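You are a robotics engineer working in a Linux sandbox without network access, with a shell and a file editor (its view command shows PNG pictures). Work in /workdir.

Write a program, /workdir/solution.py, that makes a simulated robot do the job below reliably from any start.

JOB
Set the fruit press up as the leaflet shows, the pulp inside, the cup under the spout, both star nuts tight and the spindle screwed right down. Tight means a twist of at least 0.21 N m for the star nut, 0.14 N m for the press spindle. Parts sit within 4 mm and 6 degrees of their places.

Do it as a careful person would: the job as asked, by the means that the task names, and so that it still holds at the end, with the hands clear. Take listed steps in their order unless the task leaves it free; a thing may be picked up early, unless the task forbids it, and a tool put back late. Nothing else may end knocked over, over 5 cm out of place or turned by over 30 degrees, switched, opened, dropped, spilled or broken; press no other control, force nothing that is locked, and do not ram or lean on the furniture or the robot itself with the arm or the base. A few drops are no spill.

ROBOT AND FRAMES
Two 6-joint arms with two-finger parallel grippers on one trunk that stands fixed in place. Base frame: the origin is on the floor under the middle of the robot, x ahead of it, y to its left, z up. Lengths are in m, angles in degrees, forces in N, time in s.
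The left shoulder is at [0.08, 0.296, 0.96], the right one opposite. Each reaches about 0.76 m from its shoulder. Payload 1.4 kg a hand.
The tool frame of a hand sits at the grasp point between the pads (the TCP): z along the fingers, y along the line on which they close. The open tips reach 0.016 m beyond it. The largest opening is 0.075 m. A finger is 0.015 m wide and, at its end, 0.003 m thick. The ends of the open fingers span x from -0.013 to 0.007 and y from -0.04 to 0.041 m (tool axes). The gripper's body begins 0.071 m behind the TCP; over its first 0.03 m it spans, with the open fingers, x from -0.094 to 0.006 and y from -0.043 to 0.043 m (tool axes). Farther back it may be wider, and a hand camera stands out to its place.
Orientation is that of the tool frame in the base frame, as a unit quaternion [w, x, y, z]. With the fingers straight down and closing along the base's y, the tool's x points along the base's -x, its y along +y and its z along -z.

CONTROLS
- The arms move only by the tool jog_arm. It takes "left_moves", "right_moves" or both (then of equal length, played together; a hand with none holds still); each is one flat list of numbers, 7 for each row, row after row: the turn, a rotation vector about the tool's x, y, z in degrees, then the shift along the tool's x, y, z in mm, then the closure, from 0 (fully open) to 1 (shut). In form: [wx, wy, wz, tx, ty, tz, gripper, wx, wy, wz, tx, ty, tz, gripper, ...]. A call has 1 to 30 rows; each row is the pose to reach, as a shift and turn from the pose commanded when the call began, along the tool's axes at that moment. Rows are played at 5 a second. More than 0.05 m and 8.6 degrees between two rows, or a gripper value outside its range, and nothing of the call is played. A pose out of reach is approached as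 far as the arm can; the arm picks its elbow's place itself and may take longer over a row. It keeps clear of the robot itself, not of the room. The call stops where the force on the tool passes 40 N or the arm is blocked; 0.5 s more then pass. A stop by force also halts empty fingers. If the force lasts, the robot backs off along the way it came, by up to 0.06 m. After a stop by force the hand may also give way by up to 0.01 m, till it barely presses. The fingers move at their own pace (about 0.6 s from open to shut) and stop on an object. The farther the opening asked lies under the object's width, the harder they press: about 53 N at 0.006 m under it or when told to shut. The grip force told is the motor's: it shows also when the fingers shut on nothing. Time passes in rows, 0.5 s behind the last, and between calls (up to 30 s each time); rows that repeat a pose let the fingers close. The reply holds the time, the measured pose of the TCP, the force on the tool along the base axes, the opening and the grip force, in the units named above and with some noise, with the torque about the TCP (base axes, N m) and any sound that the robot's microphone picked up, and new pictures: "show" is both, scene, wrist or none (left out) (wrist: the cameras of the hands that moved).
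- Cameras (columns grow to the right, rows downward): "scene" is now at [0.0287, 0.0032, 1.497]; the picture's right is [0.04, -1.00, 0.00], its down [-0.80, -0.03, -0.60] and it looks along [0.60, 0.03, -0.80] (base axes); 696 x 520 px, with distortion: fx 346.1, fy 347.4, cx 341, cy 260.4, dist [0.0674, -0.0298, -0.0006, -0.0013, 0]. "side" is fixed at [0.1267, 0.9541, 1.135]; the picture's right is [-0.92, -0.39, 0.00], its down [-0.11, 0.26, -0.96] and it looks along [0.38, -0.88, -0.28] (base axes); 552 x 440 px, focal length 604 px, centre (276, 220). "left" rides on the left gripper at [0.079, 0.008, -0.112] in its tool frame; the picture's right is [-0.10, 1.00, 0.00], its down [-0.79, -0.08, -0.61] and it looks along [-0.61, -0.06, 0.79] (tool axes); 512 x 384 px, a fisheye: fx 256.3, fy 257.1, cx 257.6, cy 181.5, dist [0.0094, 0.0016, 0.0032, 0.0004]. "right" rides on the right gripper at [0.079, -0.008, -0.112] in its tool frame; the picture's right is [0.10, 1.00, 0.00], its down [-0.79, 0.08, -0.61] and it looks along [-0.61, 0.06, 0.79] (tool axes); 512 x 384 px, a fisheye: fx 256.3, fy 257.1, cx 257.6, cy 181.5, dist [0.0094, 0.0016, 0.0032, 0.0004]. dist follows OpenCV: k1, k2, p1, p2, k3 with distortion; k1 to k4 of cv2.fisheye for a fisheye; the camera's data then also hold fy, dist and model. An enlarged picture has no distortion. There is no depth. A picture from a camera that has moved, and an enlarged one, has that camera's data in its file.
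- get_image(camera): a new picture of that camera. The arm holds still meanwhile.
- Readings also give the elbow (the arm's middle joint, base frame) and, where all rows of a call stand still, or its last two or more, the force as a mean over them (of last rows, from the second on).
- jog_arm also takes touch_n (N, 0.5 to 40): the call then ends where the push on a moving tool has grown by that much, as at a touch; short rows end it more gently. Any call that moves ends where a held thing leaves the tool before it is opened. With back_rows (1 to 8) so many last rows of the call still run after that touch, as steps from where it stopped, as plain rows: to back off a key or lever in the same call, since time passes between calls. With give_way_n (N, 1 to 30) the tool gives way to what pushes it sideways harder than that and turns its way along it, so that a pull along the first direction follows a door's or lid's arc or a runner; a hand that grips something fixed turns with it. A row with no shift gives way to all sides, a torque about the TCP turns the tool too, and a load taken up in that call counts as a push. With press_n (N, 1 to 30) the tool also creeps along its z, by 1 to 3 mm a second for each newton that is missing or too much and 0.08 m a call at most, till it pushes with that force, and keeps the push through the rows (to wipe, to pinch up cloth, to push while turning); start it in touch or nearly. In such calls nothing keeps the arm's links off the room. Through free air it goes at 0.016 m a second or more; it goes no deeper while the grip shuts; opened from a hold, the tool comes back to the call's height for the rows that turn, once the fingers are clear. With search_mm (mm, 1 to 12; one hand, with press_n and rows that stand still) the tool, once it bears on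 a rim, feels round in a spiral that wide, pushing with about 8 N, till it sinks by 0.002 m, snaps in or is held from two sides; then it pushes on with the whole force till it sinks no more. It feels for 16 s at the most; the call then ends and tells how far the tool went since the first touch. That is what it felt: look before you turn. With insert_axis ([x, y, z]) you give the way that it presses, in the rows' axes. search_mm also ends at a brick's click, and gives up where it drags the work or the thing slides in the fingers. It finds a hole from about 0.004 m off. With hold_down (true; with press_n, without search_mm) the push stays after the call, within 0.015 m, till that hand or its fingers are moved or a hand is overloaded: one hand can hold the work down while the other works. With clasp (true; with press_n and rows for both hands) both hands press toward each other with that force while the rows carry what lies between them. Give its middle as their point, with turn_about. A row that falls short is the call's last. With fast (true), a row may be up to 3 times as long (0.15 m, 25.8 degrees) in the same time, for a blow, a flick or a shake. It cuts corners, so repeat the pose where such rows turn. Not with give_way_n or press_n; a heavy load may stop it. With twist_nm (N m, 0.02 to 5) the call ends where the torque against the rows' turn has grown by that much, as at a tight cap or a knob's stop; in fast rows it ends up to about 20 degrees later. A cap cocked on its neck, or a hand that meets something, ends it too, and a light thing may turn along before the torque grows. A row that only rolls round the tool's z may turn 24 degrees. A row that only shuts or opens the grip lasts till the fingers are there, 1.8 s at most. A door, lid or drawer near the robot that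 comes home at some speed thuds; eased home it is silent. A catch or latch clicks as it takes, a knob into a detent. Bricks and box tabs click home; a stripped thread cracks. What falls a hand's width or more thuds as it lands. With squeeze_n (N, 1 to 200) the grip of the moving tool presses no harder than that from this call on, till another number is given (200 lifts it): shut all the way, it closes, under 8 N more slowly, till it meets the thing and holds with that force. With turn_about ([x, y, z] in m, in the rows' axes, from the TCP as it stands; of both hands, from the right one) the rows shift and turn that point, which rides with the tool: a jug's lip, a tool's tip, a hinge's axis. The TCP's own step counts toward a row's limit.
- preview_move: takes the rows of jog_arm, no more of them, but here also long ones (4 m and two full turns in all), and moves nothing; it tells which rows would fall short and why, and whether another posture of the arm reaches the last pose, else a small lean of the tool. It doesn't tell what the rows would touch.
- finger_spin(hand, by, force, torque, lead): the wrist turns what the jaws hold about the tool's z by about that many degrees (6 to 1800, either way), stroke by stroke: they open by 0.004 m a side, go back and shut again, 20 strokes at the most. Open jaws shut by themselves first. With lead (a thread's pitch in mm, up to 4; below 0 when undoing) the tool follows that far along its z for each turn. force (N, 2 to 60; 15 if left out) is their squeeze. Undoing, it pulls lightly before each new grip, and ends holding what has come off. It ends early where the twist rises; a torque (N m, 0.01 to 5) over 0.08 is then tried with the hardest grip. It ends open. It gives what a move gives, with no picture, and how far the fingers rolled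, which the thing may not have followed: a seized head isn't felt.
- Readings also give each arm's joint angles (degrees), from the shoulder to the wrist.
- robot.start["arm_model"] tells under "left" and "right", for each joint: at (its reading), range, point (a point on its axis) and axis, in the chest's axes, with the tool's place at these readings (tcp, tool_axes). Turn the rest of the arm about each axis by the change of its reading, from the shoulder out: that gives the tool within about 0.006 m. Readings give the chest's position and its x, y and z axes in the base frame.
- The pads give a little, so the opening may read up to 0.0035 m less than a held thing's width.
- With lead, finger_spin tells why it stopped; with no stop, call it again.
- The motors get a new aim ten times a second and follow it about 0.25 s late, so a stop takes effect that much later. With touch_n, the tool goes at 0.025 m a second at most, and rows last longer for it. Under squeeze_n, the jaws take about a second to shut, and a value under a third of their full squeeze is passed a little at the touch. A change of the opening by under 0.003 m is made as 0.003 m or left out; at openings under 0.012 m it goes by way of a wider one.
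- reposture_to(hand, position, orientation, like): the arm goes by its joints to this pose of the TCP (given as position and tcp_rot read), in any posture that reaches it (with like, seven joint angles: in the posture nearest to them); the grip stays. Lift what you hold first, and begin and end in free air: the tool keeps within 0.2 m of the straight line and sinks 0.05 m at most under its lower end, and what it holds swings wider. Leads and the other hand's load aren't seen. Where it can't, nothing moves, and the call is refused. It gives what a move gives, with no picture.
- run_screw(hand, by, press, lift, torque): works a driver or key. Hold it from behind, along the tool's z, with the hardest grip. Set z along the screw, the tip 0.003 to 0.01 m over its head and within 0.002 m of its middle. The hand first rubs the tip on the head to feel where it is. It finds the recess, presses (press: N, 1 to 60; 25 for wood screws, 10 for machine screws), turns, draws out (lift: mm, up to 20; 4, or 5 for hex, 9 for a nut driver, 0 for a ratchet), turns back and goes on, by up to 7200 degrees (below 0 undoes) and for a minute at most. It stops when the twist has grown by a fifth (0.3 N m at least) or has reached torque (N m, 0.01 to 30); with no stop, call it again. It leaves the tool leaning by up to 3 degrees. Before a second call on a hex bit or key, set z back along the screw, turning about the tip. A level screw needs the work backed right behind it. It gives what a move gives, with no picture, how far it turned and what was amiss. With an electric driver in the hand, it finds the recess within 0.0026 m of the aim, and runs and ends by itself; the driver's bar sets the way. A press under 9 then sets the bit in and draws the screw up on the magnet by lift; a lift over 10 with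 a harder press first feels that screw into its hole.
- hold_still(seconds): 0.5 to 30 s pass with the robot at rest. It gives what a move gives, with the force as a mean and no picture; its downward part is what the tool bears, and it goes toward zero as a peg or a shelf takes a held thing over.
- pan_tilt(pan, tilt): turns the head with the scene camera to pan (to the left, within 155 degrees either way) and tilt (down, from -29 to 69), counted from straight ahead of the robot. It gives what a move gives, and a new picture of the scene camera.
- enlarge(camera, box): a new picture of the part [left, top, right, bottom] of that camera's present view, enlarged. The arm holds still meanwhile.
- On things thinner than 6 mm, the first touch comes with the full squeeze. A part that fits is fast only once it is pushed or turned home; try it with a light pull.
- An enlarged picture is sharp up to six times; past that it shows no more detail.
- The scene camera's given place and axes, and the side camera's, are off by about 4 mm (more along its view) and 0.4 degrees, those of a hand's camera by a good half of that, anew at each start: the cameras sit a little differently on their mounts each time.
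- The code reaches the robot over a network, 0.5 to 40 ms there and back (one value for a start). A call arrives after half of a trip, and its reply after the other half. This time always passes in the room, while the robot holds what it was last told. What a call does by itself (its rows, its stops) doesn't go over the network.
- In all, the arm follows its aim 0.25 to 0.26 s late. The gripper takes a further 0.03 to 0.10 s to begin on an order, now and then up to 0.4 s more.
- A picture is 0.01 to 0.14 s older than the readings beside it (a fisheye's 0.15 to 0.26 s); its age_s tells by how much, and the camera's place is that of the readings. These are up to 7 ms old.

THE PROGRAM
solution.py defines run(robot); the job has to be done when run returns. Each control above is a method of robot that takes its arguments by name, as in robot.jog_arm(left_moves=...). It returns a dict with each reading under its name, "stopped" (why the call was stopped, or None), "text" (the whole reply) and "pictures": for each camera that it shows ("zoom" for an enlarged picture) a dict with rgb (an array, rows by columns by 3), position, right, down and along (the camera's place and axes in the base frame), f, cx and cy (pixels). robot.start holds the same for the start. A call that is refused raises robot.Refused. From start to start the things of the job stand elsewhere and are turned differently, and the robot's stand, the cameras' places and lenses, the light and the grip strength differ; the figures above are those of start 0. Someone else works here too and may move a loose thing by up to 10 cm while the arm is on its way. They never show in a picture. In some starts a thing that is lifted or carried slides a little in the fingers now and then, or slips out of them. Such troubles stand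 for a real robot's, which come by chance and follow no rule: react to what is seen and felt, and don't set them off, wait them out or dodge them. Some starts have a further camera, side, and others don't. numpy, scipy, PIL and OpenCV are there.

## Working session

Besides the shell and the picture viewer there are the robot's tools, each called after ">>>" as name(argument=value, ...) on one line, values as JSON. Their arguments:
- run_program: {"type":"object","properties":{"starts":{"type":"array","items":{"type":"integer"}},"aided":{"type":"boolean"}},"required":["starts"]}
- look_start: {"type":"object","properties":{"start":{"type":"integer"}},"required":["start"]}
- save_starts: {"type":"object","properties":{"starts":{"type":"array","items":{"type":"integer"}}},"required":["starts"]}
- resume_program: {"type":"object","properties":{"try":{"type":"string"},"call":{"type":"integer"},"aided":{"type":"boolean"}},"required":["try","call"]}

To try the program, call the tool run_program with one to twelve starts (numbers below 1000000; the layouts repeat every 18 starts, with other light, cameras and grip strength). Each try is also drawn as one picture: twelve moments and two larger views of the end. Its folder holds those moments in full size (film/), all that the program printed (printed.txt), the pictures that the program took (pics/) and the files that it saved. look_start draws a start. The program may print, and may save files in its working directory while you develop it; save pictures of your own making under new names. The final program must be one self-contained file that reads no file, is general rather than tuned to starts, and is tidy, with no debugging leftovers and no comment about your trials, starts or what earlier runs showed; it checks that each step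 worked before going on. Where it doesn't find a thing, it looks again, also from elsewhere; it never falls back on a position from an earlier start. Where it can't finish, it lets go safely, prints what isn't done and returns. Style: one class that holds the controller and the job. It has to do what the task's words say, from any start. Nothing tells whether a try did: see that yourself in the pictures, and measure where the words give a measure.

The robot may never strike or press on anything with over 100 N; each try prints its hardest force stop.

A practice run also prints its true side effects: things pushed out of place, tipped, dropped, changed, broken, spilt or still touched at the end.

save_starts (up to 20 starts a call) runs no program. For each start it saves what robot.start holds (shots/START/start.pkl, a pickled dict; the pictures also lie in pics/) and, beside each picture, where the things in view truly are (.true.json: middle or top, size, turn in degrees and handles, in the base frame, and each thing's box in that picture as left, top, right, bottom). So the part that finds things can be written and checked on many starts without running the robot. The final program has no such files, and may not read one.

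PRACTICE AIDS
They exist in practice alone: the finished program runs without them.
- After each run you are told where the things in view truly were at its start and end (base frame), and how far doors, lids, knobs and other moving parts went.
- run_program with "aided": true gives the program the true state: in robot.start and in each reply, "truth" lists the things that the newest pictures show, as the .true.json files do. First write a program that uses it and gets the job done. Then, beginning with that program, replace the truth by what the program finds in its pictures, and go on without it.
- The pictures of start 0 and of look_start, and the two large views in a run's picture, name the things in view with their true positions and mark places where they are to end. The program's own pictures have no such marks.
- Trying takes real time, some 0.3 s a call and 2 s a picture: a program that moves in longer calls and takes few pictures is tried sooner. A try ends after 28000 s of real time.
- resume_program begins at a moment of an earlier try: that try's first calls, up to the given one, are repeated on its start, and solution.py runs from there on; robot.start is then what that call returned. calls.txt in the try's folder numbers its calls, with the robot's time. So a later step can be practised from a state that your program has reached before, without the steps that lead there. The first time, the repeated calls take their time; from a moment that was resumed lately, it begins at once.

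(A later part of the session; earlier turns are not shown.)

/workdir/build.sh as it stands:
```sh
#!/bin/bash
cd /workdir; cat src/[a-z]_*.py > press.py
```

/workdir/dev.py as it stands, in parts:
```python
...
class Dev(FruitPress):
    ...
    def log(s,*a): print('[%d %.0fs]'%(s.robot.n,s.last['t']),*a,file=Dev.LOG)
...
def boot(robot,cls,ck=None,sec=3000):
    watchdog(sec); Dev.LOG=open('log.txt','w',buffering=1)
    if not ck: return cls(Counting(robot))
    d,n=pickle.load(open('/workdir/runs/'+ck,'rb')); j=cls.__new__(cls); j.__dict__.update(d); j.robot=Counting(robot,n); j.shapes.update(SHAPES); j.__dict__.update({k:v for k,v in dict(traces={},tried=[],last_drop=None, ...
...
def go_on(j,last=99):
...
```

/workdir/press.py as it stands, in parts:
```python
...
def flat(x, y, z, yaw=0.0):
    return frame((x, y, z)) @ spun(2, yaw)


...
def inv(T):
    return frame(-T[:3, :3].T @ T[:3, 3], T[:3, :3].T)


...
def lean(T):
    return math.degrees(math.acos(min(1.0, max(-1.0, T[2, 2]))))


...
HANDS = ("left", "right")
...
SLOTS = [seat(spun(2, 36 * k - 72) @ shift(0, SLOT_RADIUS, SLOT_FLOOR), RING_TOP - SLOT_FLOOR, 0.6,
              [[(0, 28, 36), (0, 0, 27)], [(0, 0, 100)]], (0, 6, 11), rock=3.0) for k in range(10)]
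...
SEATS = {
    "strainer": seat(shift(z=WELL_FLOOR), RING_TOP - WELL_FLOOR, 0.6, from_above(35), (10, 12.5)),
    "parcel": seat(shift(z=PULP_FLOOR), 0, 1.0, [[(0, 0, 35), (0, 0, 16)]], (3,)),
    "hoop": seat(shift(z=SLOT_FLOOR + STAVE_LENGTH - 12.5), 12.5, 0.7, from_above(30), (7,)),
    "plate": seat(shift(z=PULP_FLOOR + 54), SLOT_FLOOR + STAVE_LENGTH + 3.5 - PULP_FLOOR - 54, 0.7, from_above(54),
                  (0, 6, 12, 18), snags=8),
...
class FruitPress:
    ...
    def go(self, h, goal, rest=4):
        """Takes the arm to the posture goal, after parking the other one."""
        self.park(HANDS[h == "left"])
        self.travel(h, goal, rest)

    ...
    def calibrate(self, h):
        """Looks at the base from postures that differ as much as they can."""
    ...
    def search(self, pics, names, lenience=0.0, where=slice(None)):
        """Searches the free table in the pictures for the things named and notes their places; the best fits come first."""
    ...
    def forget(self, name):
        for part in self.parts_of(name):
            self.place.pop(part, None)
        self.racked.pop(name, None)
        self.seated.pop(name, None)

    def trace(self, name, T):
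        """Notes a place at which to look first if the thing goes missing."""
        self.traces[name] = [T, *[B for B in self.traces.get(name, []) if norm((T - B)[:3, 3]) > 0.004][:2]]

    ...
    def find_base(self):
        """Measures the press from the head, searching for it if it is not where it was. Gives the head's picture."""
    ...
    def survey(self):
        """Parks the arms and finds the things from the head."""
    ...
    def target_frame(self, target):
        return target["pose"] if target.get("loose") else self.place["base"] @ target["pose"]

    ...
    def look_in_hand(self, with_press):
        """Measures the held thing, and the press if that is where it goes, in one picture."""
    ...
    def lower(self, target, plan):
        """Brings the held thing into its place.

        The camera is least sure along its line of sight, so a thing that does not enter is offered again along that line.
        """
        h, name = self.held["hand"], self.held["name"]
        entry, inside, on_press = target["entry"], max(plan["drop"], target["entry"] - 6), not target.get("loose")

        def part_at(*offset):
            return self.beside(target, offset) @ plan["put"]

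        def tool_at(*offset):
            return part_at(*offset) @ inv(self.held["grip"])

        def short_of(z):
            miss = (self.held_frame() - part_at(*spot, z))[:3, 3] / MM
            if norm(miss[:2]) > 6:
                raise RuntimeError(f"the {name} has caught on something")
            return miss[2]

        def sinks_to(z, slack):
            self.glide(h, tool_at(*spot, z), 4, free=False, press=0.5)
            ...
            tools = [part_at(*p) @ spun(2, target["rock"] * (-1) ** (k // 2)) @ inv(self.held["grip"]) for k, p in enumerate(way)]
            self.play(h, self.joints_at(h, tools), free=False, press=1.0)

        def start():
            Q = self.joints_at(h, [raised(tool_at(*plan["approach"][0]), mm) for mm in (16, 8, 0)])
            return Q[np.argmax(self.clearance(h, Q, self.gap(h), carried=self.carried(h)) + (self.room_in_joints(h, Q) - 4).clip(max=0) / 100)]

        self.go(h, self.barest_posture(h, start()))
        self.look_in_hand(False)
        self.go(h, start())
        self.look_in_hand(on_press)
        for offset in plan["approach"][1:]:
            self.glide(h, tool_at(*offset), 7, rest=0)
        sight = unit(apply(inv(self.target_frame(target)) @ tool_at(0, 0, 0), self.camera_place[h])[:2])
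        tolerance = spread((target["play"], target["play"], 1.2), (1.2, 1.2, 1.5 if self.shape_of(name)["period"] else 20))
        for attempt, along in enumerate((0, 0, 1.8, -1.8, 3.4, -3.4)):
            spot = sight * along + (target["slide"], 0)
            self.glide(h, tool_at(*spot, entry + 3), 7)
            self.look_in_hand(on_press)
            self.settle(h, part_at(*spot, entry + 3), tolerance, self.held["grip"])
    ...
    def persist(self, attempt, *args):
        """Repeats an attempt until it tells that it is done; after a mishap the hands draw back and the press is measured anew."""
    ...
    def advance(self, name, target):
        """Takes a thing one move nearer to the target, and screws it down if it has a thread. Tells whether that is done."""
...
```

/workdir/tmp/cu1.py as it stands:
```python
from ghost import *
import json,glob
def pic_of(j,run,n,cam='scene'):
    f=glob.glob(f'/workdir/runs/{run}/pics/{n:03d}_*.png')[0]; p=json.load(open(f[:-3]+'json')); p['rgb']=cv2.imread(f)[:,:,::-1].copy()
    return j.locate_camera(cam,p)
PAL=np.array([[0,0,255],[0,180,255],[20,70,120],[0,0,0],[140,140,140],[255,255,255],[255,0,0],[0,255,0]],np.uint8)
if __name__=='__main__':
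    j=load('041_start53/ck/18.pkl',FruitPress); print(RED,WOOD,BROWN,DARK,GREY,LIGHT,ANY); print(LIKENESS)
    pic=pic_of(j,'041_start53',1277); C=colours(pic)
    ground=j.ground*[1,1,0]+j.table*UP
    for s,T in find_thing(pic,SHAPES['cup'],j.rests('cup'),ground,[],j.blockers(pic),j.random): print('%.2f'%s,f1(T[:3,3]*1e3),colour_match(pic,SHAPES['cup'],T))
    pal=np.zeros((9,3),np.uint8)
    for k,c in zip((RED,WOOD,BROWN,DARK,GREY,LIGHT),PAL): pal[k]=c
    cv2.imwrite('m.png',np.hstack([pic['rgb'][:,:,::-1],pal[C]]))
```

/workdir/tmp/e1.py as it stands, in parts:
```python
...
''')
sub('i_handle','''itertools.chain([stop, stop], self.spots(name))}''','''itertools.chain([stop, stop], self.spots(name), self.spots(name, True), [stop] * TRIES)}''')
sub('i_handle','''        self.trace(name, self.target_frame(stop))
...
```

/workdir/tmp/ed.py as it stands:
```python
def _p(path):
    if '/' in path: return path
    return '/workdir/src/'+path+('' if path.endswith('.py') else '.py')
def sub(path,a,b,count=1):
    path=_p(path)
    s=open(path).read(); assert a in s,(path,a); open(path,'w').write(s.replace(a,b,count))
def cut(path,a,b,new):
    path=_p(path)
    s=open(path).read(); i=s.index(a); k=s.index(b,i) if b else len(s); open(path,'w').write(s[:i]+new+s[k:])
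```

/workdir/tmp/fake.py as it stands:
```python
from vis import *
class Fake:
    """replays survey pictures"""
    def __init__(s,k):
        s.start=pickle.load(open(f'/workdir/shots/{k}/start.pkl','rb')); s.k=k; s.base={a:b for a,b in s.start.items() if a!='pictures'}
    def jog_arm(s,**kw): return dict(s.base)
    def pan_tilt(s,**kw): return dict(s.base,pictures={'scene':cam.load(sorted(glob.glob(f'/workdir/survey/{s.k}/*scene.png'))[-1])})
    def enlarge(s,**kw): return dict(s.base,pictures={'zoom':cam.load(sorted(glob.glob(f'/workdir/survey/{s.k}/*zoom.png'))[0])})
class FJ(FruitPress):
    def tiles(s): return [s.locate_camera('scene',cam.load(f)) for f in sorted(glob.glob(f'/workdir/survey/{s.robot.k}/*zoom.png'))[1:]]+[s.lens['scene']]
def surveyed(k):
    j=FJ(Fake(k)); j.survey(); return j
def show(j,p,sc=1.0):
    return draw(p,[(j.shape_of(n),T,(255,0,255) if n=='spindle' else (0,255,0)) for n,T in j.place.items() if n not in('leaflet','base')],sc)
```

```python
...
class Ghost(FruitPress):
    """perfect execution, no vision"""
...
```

```bash
cd /workdir; cat > tmp/e3.py <<'E'
from ed import *
sub('i_handle','''        entry, inside, on_press = target["entry"], max(plan["drop"], target["entry"] - 6), not target.get("loose")
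''','''        entry, inside, on_press = target["entry"], max(plan["drop"], target["entry"] - 6), not target.get("loose")
        planned = self.held["grip"]

        def look(with_press):
            self.look_in_hand(with_press)
            if lean(inv(planned) @ self.held["grip"]) > 12:
                raise RuntimeError(f"the {name} has turned in the fingers")
''')
sub('i_handle','''        self.look_in_hand(False)
        self.go(h, start())
        self.look_in_hand(on_press)
''','''        look(False)
        self.go(h, start())
        look(on_press)
''')
sub('i_handle','''            self.look_in_hand(on_press)
            self.settle''','''            look(on_press)
            self.settle''')
E
cd tmp; python e3.py; cd ..; ./build.sh; grep CHECKPOINT runs/042_start50/log.txt | sed -n 13,16p;  grep CHECKPOINT runs/042_start73/log.txt | sed -n 13,16p; sed -n 604,618p runs/044_start62/calls.txt | tr '\n' ';'; cd tmp; timeout 560 python sv3.py 042
```

```text
[474 863s] CHECKPOINT 12 cpu 109
[505 914s] CHECKPOINT 13 cpu 113
[556 1006s] CHECKPOINT 14 cpu 119
[588 1065s] CHECKPOINT 15 cpu 123
[475 869s] CHECKPOINT 12 cpu 115
[504 919s] CHECKPOINT 13 cpu 118
[606 1085s] CHECKPOINT 14 cpu 129
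[636 1142s] CHECKPOINT 15 cpu 132
604 1116.7 s jog_arm;605 1119.5 s jog_arm;606 1120.2 s reposture_to;607 1121.3 s jog_arm;608 1123.7 s jog_arm;609 1130.3 s jog_arm;610 1132.7 s jog_arm;611 1133.4 s reposture_to;612 1134.4 s pan_tilt;613 1134.4 s enlarge;614 1135.8 s pan_tilt;615 1135.8 s enlarge;616 1136.3 s enlarge;617 1136.9 s enlarge;618 1137.4 s enlarge;36  sp72 lf31 27s | 43  sp72 lf65 25s | 50  sp72 lf39 26s | 52  sp72 lf37 29s | 55  sp72 lf104 24s | 56  sp72 lf44 32s | 61  sp72 lf72 25s | 66  sp88 lf62 26s | 68  sp72 lf41 29s | 70  sp72 lf43 31s | 71  sp72 lf53 34s | 73  sp72 lf103 26s
```

```bash
cd /workdir; cat > solution.py <<'E'
import sys; sys.path.insert(0,'/workdir')
from dev import *
def run(robot):
    t=robot.start['t']
    if abs(t-914)<2: return go_on(boot(robot,Dev,'042_start50/ck/13.pkl',1500),last=14)
    if abs(t-919)<2: return go_on(boot(robot,Dev,'042_start73/ck/13.pkl',1500),last=14)
    if t<300:
        j=boot(robot,Dev,'045_start32/ck/toppled.pkl',1500)
    else:
        class S:
            Refused=robot.Refused
            def __getattr__(s,k): return getattr(robot,k)
        s=S(); s.start=dict(robot.start); s.start.setdefault('chest position',[0,0,.96]); pics={}
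        for c in ('left','right','scene'): pics[c]=robot.get_image(camera=c)['pictures'][c]
        s.start['pictures']=pics
        j=boot(s,Dev,None,1500)
        j.seated={n:SEATS[n]['pose'] for n in ('strainer','parcel','hoop','plate')}; j.seated.update({f'stave{10+k}':x['pose'] for k,x in enumerate(SLOTS)})
        j.survey(); j.forget('rack'); j.racked={}; j.search([j.find_base()],['rack']); j.log(list(j.place))
        for h in HANDS: j.calibrate(h)
        j.trace('beam',flat(.314,-.262,j.table,-86)); j.trace('beam',j.target_frame(SEATS['beam'])); j.forget('beam')
    try: j.persist(j.advance,'beam',SEATS['beam']); j.log('END')
    except Exception as e: j.log('FAILED',traceback.format_exc()[-900:])
E
```

```text
(no output)
```

>>> resume_program(try="045_start32", call=96, aided=true)

```text
start 32: the program ran to its end; ended at 361 s after 111 calls; force stops 0; side effects: none; picture: runs/046_start32/film.png
truly, at the start (base frame, m): press base middle [0.475, -0.1, 0.838], turned -90.0 degrees; oak stave middle [0.373, 0.202, 0.791], turned -91.0 degrees; oak stave middle [0.373, 0.166, 0.791], turned -91.0 degrees; oak stave middle [0.372, 0.13, 0.791], turned -91.0 degrees; oak stave middle [0.372, 0.094, 0.791], turned -91.0 degrees; oak stave middle [0.371, 0.058, 0.791], turned -91.0 degrees; oak stave middle [0.425, 0.201, 0.791], turned -91.0 degrees; oak stave middle [0.425, 0.165, 0.791], turned -91.0 degrees; oak stave middle [0.424, 0.129, 0.791], turned -91.0 degrees; oak stave middle [0.424, 0.093, 0.791], turned -91.0 degrees; oak stave middle [0.423, 0.057, 0.791], turned -91.0 degrees; strainer dish middle [0.445, -0.526, 0.749], turned 53.0 degrees; apple pulp parcel middle [0.403, 0.298, 0.767], turned -124.0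 degrees; top hoop middle [0.582, -0.296, 0.748], turned -86.0 degrees; pressing plate middle [0.434, -0.314, 0.757], turned -82.0 degrees; cross beam middle [0.336, -0.339, 0.752], turned -89.0 degrees
truly, at the end (base frame, m): press base middle [0.475, -0.1, 0.838], turned -90.0 degrees; oak stave middle [0.373, 0.202, 0.791], turned -91.0 degrees; oak stave middle [0.373, 0.166, 0.791], turned -91.0 degrees; oak stave middle [0.372, 0.13, 0.791], turned -91.0 degrees; oak stave middle [0.372, 0.094, 0.791], turned -91.0 degrees; oak stave middle [0.371, 0.058, 0.791], turned -91.0 degrees; oak stave middle [0.425, 0.201, 0.791], turned -91.0 degrees; oak stave middle [0.425, 0.165, 0.791], turned -91.0 degrees; oak stave middle [0.424, 0.129, 0.791], turned -91.0 degrees; oak stave middle [0.424, 0.093, 0.791], turned -91.0 degrees; oak stave middle [0.423, 0.057, 0.791], turned -91.0 degrees; strainer dish middle [0.445, -0.526, 0.749], turned 53.0 degrees; apple pulp parcel middle [0.403, 0.298, 0.767], turned -124.0 degrees; top hoop middle [0.582, -0.296, 0.748], turned -86.0 degrees; pressing plate middle [0.434, -0.314, 0.757], turned -82.0 degrees; cross beam middle [0.505, -0.1, 0.92], turned 90.0 degrees
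Trying again: no grip takes the beam to its place.
Trying again: no grip takes the beam to its place.
```

>>> resume_program(try="042_start50", call=505, aided=true)

```text
start 50: the program ran to its end; ended at 978 s after 34 calls; force stops 0; side effects: none; picture: runs/047_start50/film.png
truly, at the start (base frame, m): press base middle [0.475, -0.1, 0.838], turned -90.0 degrees; oak stave middle [0.373, 0.202, 0.791], turned -91.0 degrees; oak stave middle [0.373, 0.166, 0.791], turned -91.0 degrees; oak stave middle [0.372, 0.13, 0.791], turned -91.0 degrees; oak stave middle [0.372, 0.094, 0.791], turned -91.0 degrees; oak stave middle [0.371, 0.058, 0.791], turned -91.0 degrees; oak stave middle [0.425, 0.201, 0.791], turned -91.0 degrees; oak stave middle [0.425, 0.165, 0.791], turned -91.0 degrees; oak stave middle [0.424, 0.129, 0.791], turned -91.0 degrees; oak stave middle [0.424, 0.093, 0.791], turned -91.0 degrees; oak stave middle [0.423, 0.057, 0.791], turned -91.0 degrees; strainer dish middle [0.446, -0.526, 0.749], turned 53.0 degrees; apple pulp parcel middle [0.403, 0.298, 0.767], turned -124.0 degrees; top hoop middle [0.582, -0.295, 0.748], turned -86.0 degrees; pressing plate middle [0.434, -0.314, 0.757], turned -82.0 degrees; cross beam middle [0.336, -0.339, 0.752], turned -89.0 degrees
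truly, at the end (base frame, m): press base middle [0.475, -0.1, 0.838], turned -90.0 degrees; oak stave middle [0.505, -0.151, 0.837], turned -180.0 degrees; oak stave middle [0.505, -0.049, 0.837], turned -180.0 degrees; oak stave middle [0.535, -0.14, 0.837], turned -144.0 degrees; oak stave middle [0.553, -0.116, 0.837], turned -108.0 degrees; oak stave middle [0.535, -0.059, 0.837], turned -36.0 degrees; oak stave middle [0.456, -0.116, 0.837], turned -72.0 degrees; oak stave middle [0.457, -0.084, 0.837], turned -108.0 degrees; oak stave middle [0.475, -0.059, 0.837], turned -144.0 degrees; oak stave middle [0.476, -0.141, 0.837], turned 144.0 degrees; oak stave middle [0.553, -0.084, 0.837], turned -72.0 degrees; strainer dish middle [0.505, -0.099, 0.801], turned 94.0 degrees; apple pulp parcel middle [0.504, -0.099, 0.823], turned -66.0 degrees; top hoop middle [0.504, -0.1, 0.878], turned -76.0 degrees; pressing plate middle [0.502, -0.1, 0.867], turned -48.0 degrees; cross beam middle [0.336, -0.339, 0.752], turned -89.0 degrees
```

```bash
cd /workdir; ls -t runs | head -3; for r in $(ls -t runs | head -2); do echo == $r; grep -v "fix_aim\|  base\|sight scene" runs/$r/log.txt | grep -v "measure beam" | cut -c1-140 | head -48; done
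```

```text
047_start50
046_start32
045_start32
== 047_start50
[505 914s] CHOOSE plate -> seat right tilt 24 w 25.5 drop 0 via (0, 0, 54) effort 0.9 at 432.3 -318.3
[510 926s]   measure plate 0.97/0.97 1.0 -0.3 -0.9 -0.1 0.2 0.0
[510 926s]   looked TRUTH plate -2.3 -1.2 -1.5 tilt 0 est 0.2 yaw -10.6 off -1.7 3.4 -1.6
[511 928s]   glide 0.4 -0.7 -25.8 err 1.3 -0.2 1.4 0.0 -0.2 -0.0 F 0.8 -0.6 4.2 
[512 930s]   glide -1.3 0.2 -21.4 err 0.2 -0.0 1.2 0.1 -0.2 -0.1 F 0.3 -1.9 4.7 
[513 931s]   close 1 gap 24.9 37.0
[518 937s]   measure plate 0.82/0.73 0.5 0.4 0.5 -0.0 0.6 0.0
[518 937s]   measure plate 0.82/0.73 0.4 0.4 0.5 -0.0 0.6 0.0
[518 937s]   held 0.6 0.3 0.9 0.4 0.7 0.8 TRUTH plate -2.0 -1.6 -0.6 tilt 0 est 0.9 yaw -10.5 off -1.7 3.4 -1.6
[523 949s]   measure plate 0.85/0.76 0.1 -0.1 -0.1 0.1 -0.2 -0.0
[523 949s]   measure plate 0.86/0.76 0.2 -0.1 -0.1 0.1 -0.5 -0.0
[523 949s]   held 0.5 0.3 0.7 0.4 0.6 0.8 TRUTH plate 1.6 -0.7 -0.8 tilt 1 est 0.0 yaw -10.9 off -1.7 3.4 -1.6
[524 952s]   glide 0.3 0.2 -30.2 err -1.6 -0.5 -4.1 -0.3 0.4 0.0 F -2.1 -2.1 0.7 
[526 954s]   measure plate 0.77/0.66 -0.1 0.2 -0.0 0.1 -0.1 -0.0
[526 954s]   measure plate 0.88/0.72 -0.5 0.0 0.1 0.2 -0.1 0.0
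[526 954s]   held 0.5 0.3 0.7 0.4 0.6 0.8 TRUTH plate 1.4 -0.8 -1.3 tilt 0 est 0.4 yaw -11.0 off -1.6 3.3 -1.6
[529 959s]   settle True 3 -1.5 -0.4 -4.3 -0.2 0.3 0.0 -> -0.7 -0.4 -0.9 -0.3 -0.3 1.1
[530 961s]   glide 0.8 0.3 -8.1 err -0.3 -0.2 1.0 -0.1 0.1 0.0 F 1.0 1.2 5.3 
[533 972s]   glide 1.5 -0.3 -18.6 err -1.1 1.1 -0.2 -0.1 0.3 0.2 F 0.8 0.7 3.0 
[537 976s]   measure plate 0.84/0.75 -1.3 -0.4 -0.1 -0.2 -0.6 -0.0
[537 976s]   sight right plate True
[537 976s] SITS plate True -1.3 -0.4 -0.1 targetTRUTH plate 2.2 -2.1 -0.5 tilt 0 est 0.0 yaw -42.0 off -1.5 3.4 -1.6
[537 976s] CHECKPOINT 14 cpu 6
[537 976s] STOP
== 046_start32
[110 208s]   sight right beam False
[110 208s]   sight right beam True
[110 208s] inspect beam 502.0 -485.6 True 511.1 -482.6 754.4
[110 208s] FOUND beam 511.1 -482.6 754.4 lean 90
PRINT Trying again: no grip takes the beam to its place. 
[129 236s]   rest 2 0.0 -0.1 0.1 -0.2 0.1 -0.0 q -31.3 39.7 63.8 68.5 4.9 88.8
[130 236s]   sight right beam False
[130 236s]   sight right beam True
[130 236s] inspect beam 502.0 -485.6 True 513.0 -482.2 754.3
[130 236s] FOUND beam 513.0 -482.2 754.3 lean 90
PRINT Trying again: no grip takes the beam to its place. 
[149 263s]   rest 2 0.0 0.0 0.1 -0.2 0.0 -0.1 q -10.1 40.2 84.4 45.2 -12.5 -79.2
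[150 263s]   sight right beam False
[150 263s]   sight right beam True
[150 263s] inspect beam 501.9 -485.5 True 511.0 -482.0 753.9
[150 263s] FOUND beam 511.0 -482.0 753.9 lean 90
[150 263s] CHOOSE beam -> spot right tilt 90 w 16 drop 0 via (0, 0, 44.0) effort 2.0 at 511.0 -482.0
[150 263s] CHOOSE beam -> spot right tilt 90 w 16 drop 0 via (0, 0, 44.0) effort 2.0 at 511.0 -482.0
[150 263s] CHOOSE beam -> spot right tilt 90 w 16 drop 0 via (0, 0, 44.0) effort 2.0 at 511.0 -482.0
[154 275s]   looked TRUTH beam 0.6 -4.6 -1.4 tilt 90 est 90.4 yaw -0.6 off 1.0 5.4 -0.2
[155 277s]   glide 1.8 -0.1 -26.4 err 0.9 -0.2 -0.1 0.1 -0.1 0.0 F 0.7 0.4 4.6 
[156 279s]   glide -0.9 0.2 -17.0 err -0.8 -0.0 0.3 0.0 0.1 0.1 F 1.1 -0.8 3.6 
[157 280s]   close 1 gap 15.9 42.6
[162 287s]   held 0.9 0.4 0.9 0.4 0.8 0.3 TRUTH beam -1.7 -5.1 0.4 tilt 46 est 46.0 yaw -0.6 off 1.0 5.4 -0.2
[166 292s]   held 0.8 0.4 0.7 0.3 0.7 0.3 TRUTH beam -1.2 -5.6 0.8 tilt 45 est 45.2 yaw -0.6 off 1.0 5.4 -0.2
[167 295s]   glide 1.1 -1.9 -37.9 err -0.2 1.6 -1.5 0.6 0.0 -0.0 F -1.8 -0.2 0.3 
[170 298s]   rest 3 -0.0 -0.1 0.3 -0.5 -0.1 -0.3 q 1.5 63.8 69.1 40.1 -60.7 29.7
[171 298s]   held 0.7 0.4 0.6 0.3 0.7 0.2 TRUTH beam -1.5 -5.8 -0.4 tilt 45 est 45.4 yaw -0.5 off 1.0 5.4 -0.2
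[172 300s]   settle True 1 -0.5 1.2 -1.9 0.5 -0.0 0.1 -> -0.5 0.8 -0.7 0.3 -0.1 0.1
[175 304s]   settle True 3 -0.5 0.8 2.8 0.3 -0.1 0.1 -> 0.1 -0.7 0.9 -0.1 -0.1 0.5
[177 307s] CHOOSE beam -> seat right tilt 42 w 30 drop 0 via (0, 0, 44) effort 1.2 at 543.5 -462.8
[181 314s]   looked TRUTH beam -0.6 -5.7 -0.1 tilt 0 est 0.3 yaw -0.9 off 1.0 5.4 -0.2
[182 316s]   glide -4.1 -5.5 -19.8 err -0.3 0.5 0.1 -0.2 -0.1 0.1 F 0.3 1.4 3.6 
[183 318s]   glide 0.3 -0.5 -23.6 err -0.9 0.7 -0.1 0.1 0.1 0.1 F 0.4 1.3 4.1 
[184 319s]   close 1 gap 29.7 39.7
[190 337s]   held 0.4 0.4 0.6 0.5 0.5 0.5 TRUTH beam 1.1 -2.3 0.9 tilt 18 est 18.8 yaw 0.1 off 1.0 5.4 -0.2
[194 341s]   held 0.4 0.4 0.5 0.4 0.5 0.4 TRUTH beam 0.4 -0.0 -0.5 tilt 1 est 1.0 yaw 0.3 off 1.1 4.5 -0.4
[195 344s]   glide 1.0 2.2 -23.2 err -1.1 -1.0 -1.4 -0.4 0.4 -0.1 F 12.2 1.7 0.2 
[197 345s]   held 0.4 0.3 0.5 0.4 0.5 0.4 TRUTH beam 0.4 -0.4 -0.4 tilt 1 est 0.6 yaw -0.0 off 1.0 4.3 -0.5
[201 352s]   settle True 4 -0.8 -1.4 -1.9 -0.5 0.3 -0.0 -> -0.2 -0.1 -0.3 -0.0 -0.6 1.2
[202 354s]   glide 0.2 0.1 -8.7 err -0.3 -0.8 -0.7 -0.2 -0.1 -0.2 F 10.6 1.1 -0.4 
[203 356s]   glide 0.3 0.7 -22.3 err -0.9 1.0 -0.8 0.2 0.2 0.2 F 2.3 0.4 1.4 
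[207 360s]   sight right beam True
[207 360s] SITS beam True -0.5 0.5 -0.9 targetTRUTH beam -0.3 -0.0 -0.5 tilt 0 est 0.0 yaw 0.0 off 1.1 4.6 -0.7
[207 360s] CHECKPOINT 01 cpu 36
[207 360s] END
```

```bash
cd /workdir; ./build.sh; cp press.py solution.py; cp -r src old/src_048; python -m pyflakes solution.py 2>&1 | head; awk 'length>160' solution.py | wc -l; cd tmp; cat > g6.py <<'E'
from g1 import *
Ghost.centre=lambda s,n,t: s.advance(n,t)
for o in Pool(2).imap(one,[15,8]): print(o,flush=True)
E
timeout 400 python g6.py
```

```text
python3.13: No module named pyflakes
0
15 cpu 44 rows 6107 s6:r72e/0=2.6 s5:r66e/11=4.2 s3:l72e/0=3.1 s4:l66e/11=4.0 s9:l42e/11=3.0 s2:l60/6=4.6 bea:r54e/0=3.2 spi:l90/0=3.1 cup:r48/0=0.9 n=19  r60:98 l60:90 l60:60 The press is set up.
8 cpu 70 rows 5507 spi:l48/0=1.0 cup:r42/0=0.9 n=19  r30:142 l30:150 l48:135 The press is set up.
```

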